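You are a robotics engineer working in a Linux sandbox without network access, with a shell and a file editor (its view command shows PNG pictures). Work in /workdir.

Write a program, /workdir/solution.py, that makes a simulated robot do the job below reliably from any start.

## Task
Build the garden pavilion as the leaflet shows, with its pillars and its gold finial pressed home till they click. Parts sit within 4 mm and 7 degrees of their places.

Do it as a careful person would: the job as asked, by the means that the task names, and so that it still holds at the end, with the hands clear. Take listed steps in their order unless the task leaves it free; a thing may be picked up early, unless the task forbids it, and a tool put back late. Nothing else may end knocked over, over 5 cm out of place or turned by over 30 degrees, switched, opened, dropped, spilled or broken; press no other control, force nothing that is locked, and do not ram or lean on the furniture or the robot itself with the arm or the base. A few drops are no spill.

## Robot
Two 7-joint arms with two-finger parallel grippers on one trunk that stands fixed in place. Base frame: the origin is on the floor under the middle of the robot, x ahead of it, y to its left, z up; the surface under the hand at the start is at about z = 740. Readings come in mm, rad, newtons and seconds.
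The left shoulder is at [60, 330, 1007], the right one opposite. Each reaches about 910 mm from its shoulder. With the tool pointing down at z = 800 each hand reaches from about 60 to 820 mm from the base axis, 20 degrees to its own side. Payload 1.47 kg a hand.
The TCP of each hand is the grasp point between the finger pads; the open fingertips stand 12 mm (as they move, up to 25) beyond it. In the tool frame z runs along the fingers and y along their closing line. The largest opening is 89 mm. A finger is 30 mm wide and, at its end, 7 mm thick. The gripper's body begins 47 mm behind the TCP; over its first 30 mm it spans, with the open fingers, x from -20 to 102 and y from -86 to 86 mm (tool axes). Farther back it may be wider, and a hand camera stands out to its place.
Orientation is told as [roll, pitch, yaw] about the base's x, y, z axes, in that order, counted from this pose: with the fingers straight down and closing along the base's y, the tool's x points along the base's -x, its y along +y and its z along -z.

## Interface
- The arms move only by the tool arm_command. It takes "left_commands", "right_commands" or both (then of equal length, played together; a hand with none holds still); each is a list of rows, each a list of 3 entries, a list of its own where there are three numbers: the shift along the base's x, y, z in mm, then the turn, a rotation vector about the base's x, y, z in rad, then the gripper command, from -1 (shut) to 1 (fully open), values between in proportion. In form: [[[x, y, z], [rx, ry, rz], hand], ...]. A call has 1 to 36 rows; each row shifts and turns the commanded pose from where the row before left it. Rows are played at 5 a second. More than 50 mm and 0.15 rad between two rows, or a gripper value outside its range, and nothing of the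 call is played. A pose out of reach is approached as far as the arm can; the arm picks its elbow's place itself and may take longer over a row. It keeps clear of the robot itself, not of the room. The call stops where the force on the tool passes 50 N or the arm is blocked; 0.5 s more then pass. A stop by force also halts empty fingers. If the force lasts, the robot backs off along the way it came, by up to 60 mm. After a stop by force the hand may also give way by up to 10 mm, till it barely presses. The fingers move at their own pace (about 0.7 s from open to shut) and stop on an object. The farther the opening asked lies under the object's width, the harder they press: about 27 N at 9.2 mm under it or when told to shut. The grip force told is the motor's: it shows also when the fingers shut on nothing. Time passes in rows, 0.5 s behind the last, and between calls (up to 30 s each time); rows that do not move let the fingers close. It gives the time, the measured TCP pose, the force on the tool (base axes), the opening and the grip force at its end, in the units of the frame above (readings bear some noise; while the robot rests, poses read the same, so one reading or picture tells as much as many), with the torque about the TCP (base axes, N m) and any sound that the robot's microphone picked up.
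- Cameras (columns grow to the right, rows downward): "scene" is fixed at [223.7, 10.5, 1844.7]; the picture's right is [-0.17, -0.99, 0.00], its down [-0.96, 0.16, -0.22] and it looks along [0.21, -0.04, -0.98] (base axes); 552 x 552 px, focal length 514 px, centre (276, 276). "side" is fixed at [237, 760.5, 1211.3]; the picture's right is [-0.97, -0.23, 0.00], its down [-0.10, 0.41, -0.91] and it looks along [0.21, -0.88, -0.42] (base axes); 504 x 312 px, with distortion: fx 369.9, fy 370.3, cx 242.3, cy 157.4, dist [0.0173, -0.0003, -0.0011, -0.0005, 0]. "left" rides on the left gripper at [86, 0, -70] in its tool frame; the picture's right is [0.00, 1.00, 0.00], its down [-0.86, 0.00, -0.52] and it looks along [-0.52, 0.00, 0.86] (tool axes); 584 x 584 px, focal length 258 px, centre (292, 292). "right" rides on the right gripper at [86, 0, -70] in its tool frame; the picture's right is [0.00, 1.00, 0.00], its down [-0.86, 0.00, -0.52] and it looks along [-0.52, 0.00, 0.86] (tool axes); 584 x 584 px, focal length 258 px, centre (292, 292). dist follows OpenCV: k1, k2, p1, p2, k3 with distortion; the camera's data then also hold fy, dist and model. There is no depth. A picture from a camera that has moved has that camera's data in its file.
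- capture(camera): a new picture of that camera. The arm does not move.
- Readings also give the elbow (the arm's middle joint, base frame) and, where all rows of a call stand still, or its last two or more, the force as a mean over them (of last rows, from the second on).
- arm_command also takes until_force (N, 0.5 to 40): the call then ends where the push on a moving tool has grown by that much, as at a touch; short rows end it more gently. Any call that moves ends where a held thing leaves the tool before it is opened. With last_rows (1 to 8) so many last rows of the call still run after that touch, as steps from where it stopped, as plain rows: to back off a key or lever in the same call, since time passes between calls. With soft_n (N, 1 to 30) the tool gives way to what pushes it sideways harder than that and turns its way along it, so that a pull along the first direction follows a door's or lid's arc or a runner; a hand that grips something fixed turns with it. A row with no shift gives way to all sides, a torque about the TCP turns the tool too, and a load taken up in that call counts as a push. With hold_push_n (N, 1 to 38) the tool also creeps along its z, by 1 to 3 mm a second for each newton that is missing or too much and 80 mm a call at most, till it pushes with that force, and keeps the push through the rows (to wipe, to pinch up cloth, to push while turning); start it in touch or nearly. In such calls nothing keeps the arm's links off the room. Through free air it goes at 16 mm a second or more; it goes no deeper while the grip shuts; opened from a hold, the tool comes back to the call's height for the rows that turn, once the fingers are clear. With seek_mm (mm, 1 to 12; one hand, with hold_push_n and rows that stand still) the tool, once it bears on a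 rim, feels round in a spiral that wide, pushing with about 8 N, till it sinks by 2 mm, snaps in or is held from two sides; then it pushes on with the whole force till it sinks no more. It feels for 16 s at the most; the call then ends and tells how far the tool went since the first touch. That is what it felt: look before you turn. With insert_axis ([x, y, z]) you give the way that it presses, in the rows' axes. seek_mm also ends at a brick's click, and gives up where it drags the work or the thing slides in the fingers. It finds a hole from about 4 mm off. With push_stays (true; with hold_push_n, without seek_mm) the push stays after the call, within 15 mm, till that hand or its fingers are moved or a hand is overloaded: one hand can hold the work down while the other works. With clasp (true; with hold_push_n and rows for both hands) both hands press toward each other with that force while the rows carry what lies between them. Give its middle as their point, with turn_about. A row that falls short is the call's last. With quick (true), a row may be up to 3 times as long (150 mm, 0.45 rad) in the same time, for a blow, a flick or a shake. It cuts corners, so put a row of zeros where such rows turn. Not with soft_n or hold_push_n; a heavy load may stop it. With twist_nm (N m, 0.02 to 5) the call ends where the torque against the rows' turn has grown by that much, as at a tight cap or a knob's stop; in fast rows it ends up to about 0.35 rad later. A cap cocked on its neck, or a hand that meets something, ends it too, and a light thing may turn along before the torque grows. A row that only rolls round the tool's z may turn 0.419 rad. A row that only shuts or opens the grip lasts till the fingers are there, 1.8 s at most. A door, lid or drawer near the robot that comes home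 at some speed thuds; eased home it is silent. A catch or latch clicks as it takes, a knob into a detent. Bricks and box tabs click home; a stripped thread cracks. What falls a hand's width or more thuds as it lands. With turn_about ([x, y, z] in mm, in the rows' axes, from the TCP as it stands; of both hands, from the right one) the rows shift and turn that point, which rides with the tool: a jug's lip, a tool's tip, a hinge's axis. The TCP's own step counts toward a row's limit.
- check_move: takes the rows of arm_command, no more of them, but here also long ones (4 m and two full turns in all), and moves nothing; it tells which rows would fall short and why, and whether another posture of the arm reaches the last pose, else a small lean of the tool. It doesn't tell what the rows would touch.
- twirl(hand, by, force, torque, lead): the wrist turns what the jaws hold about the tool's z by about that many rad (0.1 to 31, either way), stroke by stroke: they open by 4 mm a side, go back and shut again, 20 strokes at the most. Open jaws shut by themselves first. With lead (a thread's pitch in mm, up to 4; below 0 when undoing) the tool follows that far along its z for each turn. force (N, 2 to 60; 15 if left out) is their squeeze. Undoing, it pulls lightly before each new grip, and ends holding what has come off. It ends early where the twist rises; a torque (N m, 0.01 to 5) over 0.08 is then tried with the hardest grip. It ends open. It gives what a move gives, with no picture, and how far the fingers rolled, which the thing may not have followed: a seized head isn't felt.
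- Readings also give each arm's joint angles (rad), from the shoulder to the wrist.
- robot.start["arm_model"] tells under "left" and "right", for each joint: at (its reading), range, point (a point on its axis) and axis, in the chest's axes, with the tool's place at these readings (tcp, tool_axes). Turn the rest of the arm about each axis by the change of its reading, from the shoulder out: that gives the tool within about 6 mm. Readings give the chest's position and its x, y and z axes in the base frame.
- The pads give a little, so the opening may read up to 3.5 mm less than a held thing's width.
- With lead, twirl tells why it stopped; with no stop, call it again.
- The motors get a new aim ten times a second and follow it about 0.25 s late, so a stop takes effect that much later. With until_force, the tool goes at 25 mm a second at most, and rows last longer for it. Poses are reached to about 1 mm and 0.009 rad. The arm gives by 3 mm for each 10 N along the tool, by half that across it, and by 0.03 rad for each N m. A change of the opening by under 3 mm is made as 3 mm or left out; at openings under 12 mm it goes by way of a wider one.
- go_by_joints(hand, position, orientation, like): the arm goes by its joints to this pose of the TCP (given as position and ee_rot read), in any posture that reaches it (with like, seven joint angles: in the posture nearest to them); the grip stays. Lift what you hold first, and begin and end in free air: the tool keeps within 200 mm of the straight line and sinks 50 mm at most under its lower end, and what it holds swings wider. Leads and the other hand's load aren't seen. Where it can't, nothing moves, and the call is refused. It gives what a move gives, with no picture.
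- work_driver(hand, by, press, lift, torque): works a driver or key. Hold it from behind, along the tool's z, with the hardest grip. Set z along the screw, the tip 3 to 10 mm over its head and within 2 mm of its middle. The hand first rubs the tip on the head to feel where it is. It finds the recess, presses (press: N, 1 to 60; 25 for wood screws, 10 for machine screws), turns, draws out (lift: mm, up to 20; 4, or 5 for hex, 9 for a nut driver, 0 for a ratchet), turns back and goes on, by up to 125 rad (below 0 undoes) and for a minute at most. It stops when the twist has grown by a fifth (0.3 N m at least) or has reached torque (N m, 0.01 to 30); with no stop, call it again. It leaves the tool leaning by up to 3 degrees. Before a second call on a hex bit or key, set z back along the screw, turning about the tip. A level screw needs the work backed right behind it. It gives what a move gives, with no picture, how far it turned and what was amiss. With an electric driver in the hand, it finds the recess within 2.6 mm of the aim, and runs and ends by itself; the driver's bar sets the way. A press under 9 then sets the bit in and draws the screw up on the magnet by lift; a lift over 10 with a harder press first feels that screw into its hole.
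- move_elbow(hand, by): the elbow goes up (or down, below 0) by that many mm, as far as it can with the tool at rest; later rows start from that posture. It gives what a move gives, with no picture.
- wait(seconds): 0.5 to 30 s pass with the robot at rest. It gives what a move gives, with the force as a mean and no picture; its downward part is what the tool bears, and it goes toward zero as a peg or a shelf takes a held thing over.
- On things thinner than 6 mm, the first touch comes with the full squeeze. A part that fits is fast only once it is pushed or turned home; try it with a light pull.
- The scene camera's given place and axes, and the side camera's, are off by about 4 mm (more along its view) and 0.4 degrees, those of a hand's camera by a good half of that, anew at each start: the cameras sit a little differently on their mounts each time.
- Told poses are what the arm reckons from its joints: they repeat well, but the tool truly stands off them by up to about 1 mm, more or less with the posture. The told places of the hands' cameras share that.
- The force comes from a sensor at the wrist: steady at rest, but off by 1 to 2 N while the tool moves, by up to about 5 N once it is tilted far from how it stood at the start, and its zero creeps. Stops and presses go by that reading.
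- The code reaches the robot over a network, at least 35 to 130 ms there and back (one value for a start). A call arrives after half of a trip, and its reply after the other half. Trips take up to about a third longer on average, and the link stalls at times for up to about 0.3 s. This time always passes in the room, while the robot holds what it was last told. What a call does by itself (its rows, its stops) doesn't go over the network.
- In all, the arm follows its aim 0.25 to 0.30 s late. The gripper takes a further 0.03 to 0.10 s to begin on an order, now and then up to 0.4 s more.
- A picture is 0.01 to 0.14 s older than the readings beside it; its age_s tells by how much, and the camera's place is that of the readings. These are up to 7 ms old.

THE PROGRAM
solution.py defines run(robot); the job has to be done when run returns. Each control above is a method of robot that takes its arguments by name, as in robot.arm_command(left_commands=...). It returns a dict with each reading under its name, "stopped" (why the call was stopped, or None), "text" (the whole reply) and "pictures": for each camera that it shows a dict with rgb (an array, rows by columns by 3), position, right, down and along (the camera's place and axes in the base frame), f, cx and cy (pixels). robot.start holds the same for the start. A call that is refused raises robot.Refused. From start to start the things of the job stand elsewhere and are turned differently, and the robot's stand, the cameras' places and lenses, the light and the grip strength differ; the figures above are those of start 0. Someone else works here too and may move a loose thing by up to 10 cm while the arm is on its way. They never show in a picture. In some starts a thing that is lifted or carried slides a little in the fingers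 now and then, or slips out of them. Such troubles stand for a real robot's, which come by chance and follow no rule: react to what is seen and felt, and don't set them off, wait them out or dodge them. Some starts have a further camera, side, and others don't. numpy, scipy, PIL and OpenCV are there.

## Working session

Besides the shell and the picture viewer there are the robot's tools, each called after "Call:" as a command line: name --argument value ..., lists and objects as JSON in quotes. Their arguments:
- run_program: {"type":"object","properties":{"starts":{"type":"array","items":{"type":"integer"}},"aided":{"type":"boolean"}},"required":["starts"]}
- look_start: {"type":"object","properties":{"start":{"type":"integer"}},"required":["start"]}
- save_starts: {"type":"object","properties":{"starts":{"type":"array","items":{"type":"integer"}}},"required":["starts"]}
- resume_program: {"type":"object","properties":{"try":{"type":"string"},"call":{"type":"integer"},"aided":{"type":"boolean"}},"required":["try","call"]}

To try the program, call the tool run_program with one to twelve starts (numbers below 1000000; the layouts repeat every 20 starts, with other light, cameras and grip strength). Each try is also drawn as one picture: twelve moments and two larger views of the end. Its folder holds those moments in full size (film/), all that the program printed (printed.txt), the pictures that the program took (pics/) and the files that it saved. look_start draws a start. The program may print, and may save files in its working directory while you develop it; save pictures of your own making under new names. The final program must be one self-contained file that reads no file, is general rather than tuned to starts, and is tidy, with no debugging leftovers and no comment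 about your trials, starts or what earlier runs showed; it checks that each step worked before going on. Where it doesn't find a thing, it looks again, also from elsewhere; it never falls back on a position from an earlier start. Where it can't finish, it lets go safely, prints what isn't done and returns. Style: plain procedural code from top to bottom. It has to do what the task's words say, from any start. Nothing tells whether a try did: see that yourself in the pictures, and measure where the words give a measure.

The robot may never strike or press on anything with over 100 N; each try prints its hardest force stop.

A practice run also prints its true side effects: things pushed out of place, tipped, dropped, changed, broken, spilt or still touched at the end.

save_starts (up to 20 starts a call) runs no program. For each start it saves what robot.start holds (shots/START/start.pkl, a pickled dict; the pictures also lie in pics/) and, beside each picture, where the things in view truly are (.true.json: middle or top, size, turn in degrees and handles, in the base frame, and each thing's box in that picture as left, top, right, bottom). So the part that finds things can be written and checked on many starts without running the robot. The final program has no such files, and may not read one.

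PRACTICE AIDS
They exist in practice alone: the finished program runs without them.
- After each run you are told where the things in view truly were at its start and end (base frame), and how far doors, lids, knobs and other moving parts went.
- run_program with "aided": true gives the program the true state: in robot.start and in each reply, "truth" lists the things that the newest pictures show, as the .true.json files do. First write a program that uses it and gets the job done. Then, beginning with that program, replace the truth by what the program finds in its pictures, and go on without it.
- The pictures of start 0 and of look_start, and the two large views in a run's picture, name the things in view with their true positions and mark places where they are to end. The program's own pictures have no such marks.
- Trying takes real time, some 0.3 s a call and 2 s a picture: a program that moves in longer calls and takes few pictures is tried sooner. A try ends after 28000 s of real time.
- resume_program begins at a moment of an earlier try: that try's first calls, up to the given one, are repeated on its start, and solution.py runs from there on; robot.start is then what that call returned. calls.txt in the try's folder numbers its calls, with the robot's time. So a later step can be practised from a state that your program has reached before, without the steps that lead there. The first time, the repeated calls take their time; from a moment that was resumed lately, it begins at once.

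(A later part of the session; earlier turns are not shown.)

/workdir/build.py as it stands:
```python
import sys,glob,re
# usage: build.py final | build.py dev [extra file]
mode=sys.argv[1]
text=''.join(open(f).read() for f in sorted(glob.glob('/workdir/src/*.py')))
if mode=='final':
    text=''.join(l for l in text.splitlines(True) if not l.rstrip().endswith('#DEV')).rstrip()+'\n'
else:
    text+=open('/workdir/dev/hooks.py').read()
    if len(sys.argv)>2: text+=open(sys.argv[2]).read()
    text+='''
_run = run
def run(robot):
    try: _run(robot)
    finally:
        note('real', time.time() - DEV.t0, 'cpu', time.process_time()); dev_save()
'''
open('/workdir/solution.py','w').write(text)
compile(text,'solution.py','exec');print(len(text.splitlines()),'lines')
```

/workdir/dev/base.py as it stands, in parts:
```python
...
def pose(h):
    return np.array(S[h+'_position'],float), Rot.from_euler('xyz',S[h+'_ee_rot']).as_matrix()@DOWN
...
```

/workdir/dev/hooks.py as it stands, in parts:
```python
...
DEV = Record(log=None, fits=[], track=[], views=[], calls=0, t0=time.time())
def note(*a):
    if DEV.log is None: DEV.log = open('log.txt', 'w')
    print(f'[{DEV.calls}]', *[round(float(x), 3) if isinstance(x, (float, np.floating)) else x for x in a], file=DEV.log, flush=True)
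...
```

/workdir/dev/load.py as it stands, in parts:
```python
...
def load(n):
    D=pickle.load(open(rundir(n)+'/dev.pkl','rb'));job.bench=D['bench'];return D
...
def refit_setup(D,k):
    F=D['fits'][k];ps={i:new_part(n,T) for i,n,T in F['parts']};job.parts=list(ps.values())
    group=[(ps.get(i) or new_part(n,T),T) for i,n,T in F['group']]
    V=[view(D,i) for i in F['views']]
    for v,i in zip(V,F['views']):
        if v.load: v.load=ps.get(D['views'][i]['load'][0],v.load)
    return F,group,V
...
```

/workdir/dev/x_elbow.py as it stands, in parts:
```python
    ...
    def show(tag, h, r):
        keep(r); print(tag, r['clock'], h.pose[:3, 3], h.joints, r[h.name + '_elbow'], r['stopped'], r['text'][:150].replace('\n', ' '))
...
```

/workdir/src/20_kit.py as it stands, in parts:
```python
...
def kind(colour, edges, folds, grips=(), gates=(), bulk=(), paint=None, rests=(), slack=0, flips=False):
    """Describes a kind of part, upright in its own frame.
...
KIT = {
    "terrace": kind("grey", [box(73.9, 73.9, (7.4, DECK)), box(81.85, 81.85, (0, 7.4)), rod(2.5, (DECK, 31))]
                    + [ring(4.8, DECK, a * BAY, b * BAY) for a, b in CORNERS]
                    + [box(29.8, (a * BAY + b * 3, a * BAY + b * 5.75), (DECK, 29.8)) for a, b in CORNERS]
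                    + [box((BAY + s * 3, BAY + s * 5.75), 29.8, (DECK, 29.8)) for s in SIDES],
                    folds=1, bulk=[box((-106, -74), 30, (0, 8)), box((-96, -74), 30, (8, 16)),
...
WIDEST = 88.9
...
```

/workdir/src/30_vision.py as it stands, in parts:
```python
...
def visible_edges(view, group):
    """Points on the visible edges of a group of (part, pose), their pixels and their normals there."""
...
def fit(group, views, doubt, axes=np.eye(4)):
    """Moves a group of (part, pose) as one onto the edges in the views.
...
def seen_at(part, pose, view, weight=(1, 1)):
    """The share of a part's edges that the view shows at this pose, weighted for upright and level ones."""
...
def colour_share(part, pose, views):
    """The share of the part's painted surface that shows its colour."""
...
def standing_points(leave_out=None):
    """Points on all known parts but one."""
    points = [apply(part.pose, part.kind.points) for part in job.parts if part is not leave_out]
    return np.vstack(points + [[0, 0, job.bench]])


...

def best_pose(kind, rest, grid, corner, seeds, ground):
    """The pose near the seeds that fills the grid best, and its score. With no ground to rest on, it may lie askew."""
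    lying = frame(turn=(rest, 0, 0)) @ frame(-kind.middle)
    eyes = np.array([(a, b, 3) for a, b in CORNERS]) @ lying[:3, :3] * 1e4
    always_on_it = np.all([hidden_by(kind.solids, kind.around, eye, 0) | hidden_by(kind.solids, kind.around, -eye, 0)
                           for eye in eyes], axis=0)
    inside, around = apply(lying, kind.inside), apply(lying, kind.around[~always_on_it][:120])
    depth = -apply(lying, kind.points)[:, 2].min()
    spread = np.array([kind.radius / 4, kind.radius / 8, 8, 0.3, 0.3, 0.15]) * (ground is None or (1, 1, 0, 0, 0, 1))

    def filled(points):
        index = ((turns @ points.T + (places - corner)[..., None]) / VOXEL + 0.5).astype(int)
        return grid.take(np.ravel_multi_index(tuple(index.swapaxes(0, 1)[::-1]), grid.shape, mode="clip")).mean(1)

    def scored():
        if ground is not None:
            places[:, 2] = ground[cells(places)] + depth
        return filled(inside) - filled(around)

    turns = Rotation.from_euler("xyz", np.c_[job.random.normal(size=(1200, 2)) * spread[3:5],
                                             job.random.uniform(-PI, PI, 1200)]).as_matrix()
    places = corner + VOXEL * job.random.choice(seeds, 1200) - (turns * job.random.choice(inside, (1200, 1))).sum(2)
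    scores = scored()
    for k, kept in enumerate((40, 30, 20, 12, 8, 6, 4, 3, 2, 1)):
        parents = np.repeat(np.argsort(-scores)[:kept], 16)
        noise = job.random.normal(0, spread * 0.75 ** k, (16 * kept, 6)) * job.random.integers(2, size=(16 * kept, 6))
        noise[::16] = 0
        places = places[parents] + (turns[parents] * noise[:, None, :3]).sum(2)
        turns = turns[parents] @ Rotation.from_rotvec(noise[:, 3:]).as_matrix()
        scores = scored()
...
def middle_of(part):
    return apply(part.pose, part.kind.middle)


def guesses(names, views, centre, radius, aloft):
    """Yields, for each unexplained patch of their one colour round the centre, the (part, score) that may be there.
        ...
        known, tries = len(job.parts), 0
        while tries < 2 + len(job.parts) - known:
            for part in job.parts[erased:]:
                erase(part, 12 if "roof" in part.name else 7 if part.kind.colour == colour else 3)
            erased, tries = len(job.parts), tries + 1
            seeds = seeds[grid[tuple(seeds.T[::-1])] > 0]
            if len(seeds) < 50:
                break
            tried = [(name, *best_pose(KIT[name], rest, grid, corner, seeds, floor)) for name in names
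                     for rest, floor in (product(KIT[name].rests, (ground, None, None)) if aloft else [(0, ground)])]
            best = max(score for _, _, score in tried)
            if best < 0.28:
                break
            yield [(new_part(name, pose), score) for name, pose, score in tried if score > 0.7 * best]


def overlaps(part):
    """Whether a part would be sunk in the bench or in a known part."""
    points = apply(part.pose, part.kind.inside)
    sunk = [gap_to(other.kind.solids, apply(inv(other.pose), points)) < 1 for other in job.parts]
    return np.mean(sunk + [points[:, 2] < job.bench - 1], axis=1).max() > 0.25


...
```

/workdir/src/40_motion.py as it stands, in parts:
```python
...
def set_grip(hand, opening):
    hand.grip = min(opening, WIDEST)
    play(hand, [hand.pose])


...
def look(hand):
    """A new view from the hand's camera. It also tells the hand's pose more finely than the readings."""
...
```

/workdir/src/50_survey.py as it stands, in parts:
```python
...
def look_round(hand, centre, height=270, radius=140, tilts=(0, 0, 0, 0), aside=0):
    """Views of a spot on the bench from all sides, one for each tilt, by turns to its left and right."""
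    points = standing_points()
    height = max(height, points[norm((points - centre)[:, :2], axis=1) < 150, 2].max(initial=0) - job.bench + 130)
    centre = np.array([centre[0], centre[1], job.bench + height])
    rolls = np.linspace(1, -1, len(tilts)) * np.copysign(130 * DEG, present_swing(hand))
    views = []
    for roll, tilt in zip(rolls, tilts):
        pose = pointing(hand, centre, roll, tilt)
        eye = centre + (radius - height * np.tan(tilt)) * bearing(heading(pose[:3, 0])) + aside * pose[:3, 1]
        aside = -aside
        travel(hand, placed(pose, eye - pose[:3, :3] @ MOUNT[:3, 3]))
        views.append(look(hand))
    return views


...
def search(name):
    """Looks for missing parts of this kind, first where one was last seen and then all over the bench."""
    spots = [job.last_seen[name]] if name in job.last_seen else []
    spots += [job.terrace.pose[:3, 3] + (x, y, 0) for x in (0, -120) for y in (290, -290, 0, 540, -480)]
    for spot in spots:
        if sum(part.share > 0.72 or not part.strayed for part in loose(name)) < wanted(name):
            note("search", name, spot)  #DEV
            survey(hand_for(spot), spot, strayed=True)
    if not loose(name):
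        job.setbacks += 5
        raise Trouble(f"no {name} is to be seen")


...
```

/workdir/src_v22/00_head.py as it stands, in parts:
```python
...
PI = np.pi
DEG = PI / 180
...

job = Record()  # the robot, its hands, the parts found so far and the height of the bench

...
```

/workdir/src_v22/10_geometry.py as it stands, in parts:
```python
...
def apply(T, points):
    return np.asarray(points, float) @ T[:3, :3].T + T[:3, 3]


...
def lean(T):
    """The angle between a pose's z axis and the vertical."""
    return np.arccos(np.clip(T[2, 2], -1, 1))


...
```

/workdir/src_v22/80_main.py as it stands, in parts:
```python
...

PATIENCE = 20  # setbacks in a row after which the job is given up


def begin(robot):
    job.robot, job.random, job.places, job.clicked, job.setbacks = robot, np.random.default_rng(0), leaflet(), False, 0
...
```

```bash
cd /workdir && cp -r src src_v24 && cat > /tmp/e.py <<'EOF'
from dev.ed import *
fn('30','find','''
def witnessed(part, views):
    """Whether enough views show a part. A strayed one, which may lie any way, takes more, unless a search failed."""
    views = [view for view in views if len(visible_edges(view, [(part, part.pose)])[0]) > 30]
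    if part.strayed and job.setbacks < FAILED_SEARCH:
        return sum(seen_at(part, part.pose, view) + colour_share(part, part.pose, [view]) > 1.1 for view in views) > 2
    return len(views) > 1


def find(names, views, centre, strayed):
    """Adds to the known parts all others of these kinds that the views show. Strayed ones may lie any way."""
    tilt, aloft = (0.06, standing_points()[:, 2].max() - job.bench + 45) if strayed else (0.015, 0)
    for colour in ("teal", "grey", "blue", "green", "red", "gold"):
        alike = [name for name in names if KIT[name].colour == colour]
        for rivals in guesses(alike, views, centre, 280, aloft) if alike else ():
            checked = []
            for part, score in rivals:
                if not overlaps(part):
                    part.pose, part.share = fit([(part, part.pose)], views, (1.5, 1.5, 3, tilt, tilt, 0.04))
                    part.strayed = strayed
                    if part.share > 0.6 and witnessed(part, views) and not overlaps(part):
                        checked.append((part.share + score / 2, part))
            if checked:
                job.parts.append(max(checked, key=lambda entry: entry[0])[1])
                note("found", job.parts[-1].name, job.parts[-1].share, job.parts[-1].pose[:3, 3], round(lean(job.parts[-1].pose) / DEG), "NOTE" * strayed)  #DEV
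''')
sub('00','''job = Record()''','''PATIENCE = 20  # setbacks in a row after which the job is given up
FAILED_SEARCH = 5  # a search of the whole bench that finds nothing counts as so many setbacks

job = Record()''')
sub('80','''PATIENCE = 20  # setbacks in a row after which the job is given up

''','')
sub('50','job.setbacks += 5','job.setbacks += FAILED_SEARCH')
sub('50','part.share > 0.72 or','part.share > 0.66 or')
sub('50','''        views.append(look(hand))
    return views''','''        if hand.grip < WIDEST:
            set_grip(hand, WIDEST)
        views.append(look(hand))
    return views''')
EOF
python3 -c "exec(open('/tmp/e.py').read())"; head -8 src/80_main.py; cat dev/load.py; ls dev; grep -n "found\|search\|TROUBLE" runs/024_start7/log.txt | tail -32 | cut -c1-150
```

```text
# ---------------------------------------------------------------- the job


def begin(robot):
    job.robot, job.random, job.places, job.clicked, job.setbacks = robot, np.random.default_rng(0), leaflet(), False, 0
    job.hands = new_hand("right", -1), new_hand("left", 1)
    keep(robot.start)
    for hand in job.hands:
import sys,glob,pickle
sys.path.insert(0,'/workdir/dev')
from vis import tile
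for f in sorted(glob.glob('/workdir/src/*.py'))+['/workdir/dev/hooks.py']: exec(compile(open(f).read(),f,'exec'))
DEV.log=sys.stdout
job.random=np.random.default_rng(0);job.parts=[];job.bench=740.
def rundir(n): n=str(n).split('.');return glob.glob(f'/workdir/runs/{int(n[0]):03d}_start'+(n[1] if len(n)>1 else '*'))[0]
def load(n):
    D=pickle.load(open(rundir(n)+'/dev.pkl','rb'));job.bench=D['bench'];return D
def view(D,i,cam=None):
    v=D['views'][i];rgb=cv2.imdecode(v['png'],1)
    ld=v['load'] and new_part(v['load'][1],v['tool']@v['load_pose'])
    return Record(index=i,call=v['call'],rgb=rgb,light=(rgb.astype('f')/255)**2.2,camera=v['camera'],tool=v['tool'],f=v['f'],centre=v['centre'],opening=v['opening'],hand=Record(name=v['hand'],grey=v['grey']),load=ld,load_pose=v['load_pose'],maps={},free=None)
def draw(v,group,size=500,half=None,centre=None,col=(0,255,255),gam=0.8):
    P=np.vstack([project(v,apply(T,p.kind.points)) for p,T in group]).clip(0,583) if group else np.array([[0,0],[583,583]])
    c=(P.min(0)+P.max(0))/2 if centre is None else np.array(centre,float)
    h=half or np.ptp(P,axis=0).max()/2+12;s=size/(2*h)
    M=np.array([[s,0,-(c[0]-h)*s],[0,s,-(c[1]-h)*s]])
    im=cv2.warpAffine(v.rgb[:,:,::-1],M,(size,size),flags=cv2.INTER_CUBIC);im=(255*(im/255.)**gam).astype('uint8')
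    if group and col:
        for u in visible_edges(v,group)[1]:
            q=M@np.r_[u,1];cv2.circle(im,(int(q[0]*8),int(q[1]*8)),6 if s>2 else 2,col,-1,cv2.LINE_AA,3)
    cv2.putText(im,f'v{v.index} c{v.call}',(2,12),0,.4,(255,255,255),1)
    return im
def refit_setup(D,k):
    F=D['fits'][k];ps={i:new_part(n,T) for i,n,T in F['parts']};job.parts=list(ps.values())
    group=[(ps.get(i) or new_part(n,T),T) for i,n,T in F['group']]
    V=[view(D,i) for i in F['views']]
    for v,i in zip(V,F['views']):
        if v.load: v.load=ps.get(D['views'][i]['load'][0],v.load)
    return F,group,V
def moved(group,result): M=result@inv(group[0][1]);return [(p,M@T) for p,T in group]
def save(ims,n,name='a'): cv2.imwrite(f'/workdir/pics/{name}.png',tile(ims,n))
base.py
cal0.pkl
cal0.py
col.py
data0.py
dims.py
ed.py
fit0.py
gam.py
head.py
hooks.py
load.py
one.py
pics.py
resume.py
sh.py
t_arm.py
t_bare.py
t_cal.py
t_cand.py
t_false.py
t_find.py
t_inhand.py
t_load.py
t_plan.py
t_setup.py
t_why.py
tr2.py
v.py
vis.py
x_drop.py
x_elbow.py
x_low.py
x_rail.py
x_reach.py
x_resume.py
x_survey.py
507:[425] search railing [476.68 229.38 740.3 ]
515:[436] search railing [ 476.68 -350.62  740.3 ]
524:[448] search railing [476.68 -60.62 740.3 ]
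530:[457] search railing [476.68 479.38 740.3 ]
538:[468] search railing [ 476.68 -540.62  740.3 ]
546:[479] search railing [356.68 229.38 740.3 ]
554:[490] search railing [ 356.68 -350.62  740.3 ]
562:[501] search railing [356.68 -60.62 740.3 ]
568:[510] search railing [356.68 479.38 740.3 ]
577:[522] search railing [ 356.68 -540.62  740.3 ]
603:[554] TROUBLE the railing is no longer where it was
619:[568] search railing [ 882.27 -583.97  756.66]
627:[579] search railing [476.56 229.29 739.87]
637:[592] search railing [ 476.56 -350.71  739.87]
645:[603] found railing 0.642 [ 762.53 -576.42  743.7 ] 89 NOTE
646:[603] found railing 0.721 [ 711.12 -559.35  768.32] 68 NOTE
647:[603] found railing 0.744 [ 721.23 -575.85  788.24] 142 NOTE
660:[618] TROUBLE the railing is no longer where it was
676:[632] search railing [ 719.1  -545.66  774.76]
684:[642] search railing [476.57 229.34 740.19]
694:[655] found railing 0.723 [507.35 241.35 746.07] 0 NOTE
695:[655] search railing [ 476.57 -350.66  740.19]
703:[666] search railing [476.57 -60.66 740.19]
709:[675] found railing 0.912 [ 487.91 -117.    796.54] 51 NOTE
710:[675] found railing 0.635 [445.17 -55.53 856.11] 17 NOTE
711:[675] found railing 0.689 [750.05   8.95 766.25] 110 NOTE
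712:[675] found railing 0.725 [522.56 254.3  792.83] 90 NOTE
743:[707] search railing [618.36 -94.59 756.92]
750:[717] found railing 0.859 [618.61 -93.46 739.94] 0 NOTE
773:[742] TROUBLE the railing is no longer where it was
785:[752] search railing [505.46 254.44 792.71]
794:[764] found railing 0.739 [507.4  241.57 745.94] 0 NOTE
```

```bash
cd /workdir && diff -r src_v24 src; cat dev/t_find.py
```

```text
diff -r src_v24/00_head.py src/00_head.py
20a21,23
> PATIENCE = 20  # setbacks in a row after which the job is given up
> FAILED_SEARCH = 5  # a search of the whole bench that finds nothing counts as so many setbacks
> 
diff -r src_v24/30_vision.py src/30_vision.py
307a308,315
> def witnessed(part, views):
>     """Whether enough views show a part. A strayed one, which may lie any way, takes more, unless a search failed."""
>     views = [view for view in views if len(visible_edges(view, [(part, part.pose)])[0]) > 30]
>     if part.strayed and job.setbacks < FAILED_SEARCH:
>         return sum(seen_at(part, part.pose, view) + colour_share(part, part.pose, [view]) > 1.1 for view in views) > 2
>     return len(views) > 1
> 
> 
319,320c327
<                     witnesses = sum(len(visible_edges(view, [(part, part.pose)])[0]) > 30 for view in views)
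<                     if part.share > 0.6 and witnesses > 1 and not overlaps(part):
---
>                     if part.share > 0.6 and witnessed(part, views) and not overlaps(part):
diff -r src_v24/50_survey.py src/50_survey.py
15a16,17
>         if hand.grip < WIDEST:
>             set_grip(hand, WIDEST)
130c132
<         if sum(part.share > 0.72 or not part.strayed for part in loose(name)) < wanted(name):
---
>         if sum(part.share > 0.66 or not part.strayed for part in loose(name)) < wanted(name):
134c136
<         job.setbacks += 5
---
>         job.setbacks += FAILED_SEARCH
diff -r src_v24/80_main.py src/80_main.py
3,4d2
< PATIENCE = 20  # setbacks in a row after which the job is given up
< 
from dev.load import *
import dev.load as L, collections
for n in sys.argv[1:]:
    D=load(n);log=[]
    L.note=lambda *a:log.append(a)
    job.terrace=new_part('terrace',[F for F in D['fits'] if F['group'][0][1]=='terrace' and F['views'][0]<18][-1]['group'][0][2]);job.terrace.built=True;job.parts=[job.terrace]
    c=job.terrace.pose[:3,3];names=[k for k in KIT if k!='terrace'];t=time.time()
    VR=[view(D,i) for i in range(9,13)];VL=[view(D,i) for i in range(18,22)]
    if n.startswith('8.'):
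      for idx,W in((range(0,9),VR),(range(13,18),VL)):
        T0=[F for F in D['fits'] if F['views']==[idx[-1]]][0]['result'];V=[view(D,i) for i in idx];P=[fit([(job.terrace,T0)],[v],(4,4,3,.006,.006,.015))[0] for v in V]
        marks=np.array([(a*60,b*60,DECK) for a,b in CORNERS])
        def mis(x):
            pts=apply(T0@frame(x[6:9],x[9:12]),marks)
            return np.r_[np.ravel([project(Record(camera=v.camera@frame(x[:3],x[3:6]),f=v.f,centre=v.centre),pts)-project(v,apply(p,marks)) for v,p in zip(V,P)]),.15*x[:3],100*x[3:6]]
        x=least_squares(mis,np.zeros(12),x_scale='jac').x
        import re
        l=[l for l in open(rundir(n)+'/log.txt') if 'calibrated '+W[0].hand.name in l][0];o=np.array(re.findall(r'-?\d+\.\d*',l),float)
        for w in W: w.camera=w.camera@inv(frame(o[:3],o[3:6]/1e3))@frame(x[:3],x[3:6])
    t=time.time()
    find(names,VR,c+(-30,-285,0),280);find(names,VL,c+(-30,300,0),280)
    print(n,round(time.time()-t),dict(collections.Counter(p.name for p in job.parts)))
    acc={tuple(a[2]) for a in log if a[0]=='found'}
    print(' ok ',' '.join(f"{a[1][:5]}:{a[2]:.2f}/{a[3]:.2f}"+(f"/L{a[5]}" if a[5]>2 else '') for a in log if a[0]!='found' and tuple(a[4]) in acc))
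    print(' rej',' '.join(f"{a[1][:5]}:{a[2]:.2f}/{a[3]:.2f}/L{a[5]}" for a in log if a[0]!='found' and tuple(a[4]) not in acc and a[3]>.6),len(log))
    G=[(p,p.pose) for p in job.parts]
    save([draw(v,G,640,half=200,centre=(292,200)) for v in (VR[0],VR[2],VL[0],VL[2])],2,'f'+n)
```

```bash
cd /workdir && cat > dev/t_recall.py <<'EOF'
# recall of strayed finds: t_recall SEEDS [askew]
from dev.load import *
import dev.load as L, time
L.note=lambda *a:None
L.dev_fit=lambda *a:None
R=pickle.load(open('/tmp/finds.pkl','rb'))
R=[r for r in R if r[3]]
if len(sys.argv)>2: R=[r for r in R if min(abs(r[10]-a) for a in (0,90,180))>12]
Ds={};tot=[];t0=time.time();job.setbacks=0
for r in R:
    n,c,name=r[:3];pos=r[-1]
    if n not in Ds: Ds={n:load(n)}
    D=Ds[n];job.bench=D['bench']
    k=[k for k,F in enumerate(D['fits']) if F['call']==c and norm(F['result'][:3,3]-pos)<1][0]
    hits=[];false=0
    for seed in range(int(sys.argv[1])):
        F,g,V=refit_setup(D,k);job.random=np.random.default_rng(seed)
        job.parts=[p for p in job.parts if p is not g[0][0]]
        true=apply(F['result'],g[0][0].kind.middle);n0=len(job.parts)
        centre=np.mean([v.camera[:3,3] for v in V],0)
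        find([name],V,centre,True)
        d=[norm(middle_of(p)-true) for p in job.parts[n0:]]
        hits.append(any(x<3 for x in d));false+=sum(x>=3 for x in d)
    tot.append(np.mean(hits))
    if np.mean(hits)<1 or false: print(n,c,name,r[10],np.mean(hits),'others',false,flush=True)
print(len(tot),np.mean(tot),time.time()-t0)
EOF
ls -la /tmp/finds.pkl; timeout 560 python3 -m dev.t_recall 3 askew
```

```text
-rw-r--r-- 1 agent agent 35447 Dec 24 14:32 /tmp/finds.pkl
24.7 675 railing 51 0.0 others 3
13 0.9230769230769231 200.94049382209778
```

```bash
cd /workdir && cat > /tmp/e.py <<'EOF'
from dev.ed import *
sub('30','''    turns = Rotation.from_euler("xyz", np.c_[job.random.normal(size=(1200, 2)) * spread[3:5],
                                             job.random.uniform(-PI, PI, 1200)]).as_matrix()
''','''    tilts = job.random.normal(size=(1200, 2)) * spread[3:5] * job.random.choice((1, 2.5), (1200, 1))
    turns = Rotation.from_euler("xyz", np.c_[tilts, job.random.uniform(-PI, PI, 1200)]).as_matrix()
''')
EOF
python3 -c "exec(open('/tmp/e.py').read())"; timeout 570 python3 -m dev.t_recall 6 askew
```

```text
20.26 1854 green beam 17 0.3333333333333333 others 0
24.7 675 railing 51 0.5 others 3
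13 0.9102564102564101 374.03415632247925
```

```bash
cd /workdir && cat > /tmp/e.py <<'EOF'
from dev.ed import *
sub('30','''    tilts = job.random.normal(size=(1200, 2)) * spread[3:5] * job.random.choice((1, 2.5), (1200, 1))
    turns = Rotation.from_euler("xyz", np.c_[tilts, job.random.uniform(-PI, PI, 1200)]).as_matrix()
''','''    angles = np.c_[job.random.normal(0, askew, (1200, 2)), job.random.uniform(-PI, PI, 1200)]
    turns = Rotation.from_euler("xyz", angles).as_matrix()
''')
sub('30','''def best_pose(kind, rest, grid, corner, seeds, ground):
    """The pose near the seeds that fills the grid best, and its score. With no ground to rest on, it may lie askew."""''',
'''def best_pose(kind, rest, askew, grid, corner, seeds, ground):
    """The pose near the seeds that fills the grid best, and its score. Unless it may lie askew, it is on the ground."""''')
sub('30','* (ground is None or (1, 1, 0, 0, 0, 1))','* (askew > 0 or (1, 1, 0, 0, 0, 1))')
sub('30','        if ground is not None:\n','        if not askew:\n')
sub('30','''            tried = [(name, *best_pose(KIT[name], rest, grid, corner, seeds, floor)) for name in names
                     for rest, floor in (product(KIT[name].rests, (ground, None, None)) if aloft else [(0, ground)])]''',
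'''            tried = [(name, *best_pose(KIT[name], rest, askew, grid, corner, seeds, ground)) for name in names
                     for rest, askew in (product(KIT[name].rests, (0, 0.3, 0.3, 0.8)) if aloft else [(0, 0)])]''')
EOF
python3 -c "exec(open('/tmp/e.py').read())"; cat src/*.py | grep -v '#DEV$' | awk 'length>120'; timeout 575 python3 -m dev.t_recall 5 askew
```

```text
20.26 1854 green beam 17 0.6 others 0
24.7 675 railing 51 0.8 others 5
13 0.9538461538461539 404.5666151046753
```

```bash
cd /workdir && python3 build.py final && wc -l solution.py && grep -n "DEV\|note(\|dev_" solution.py; awk 'length>120' solution.py; python3 -c "import solution" && (python3 -m pyflakes solution.py 2>&1 | head)
```

```text
1625 lines
1625 solution.py
python3.13: No module named pyflakes
```

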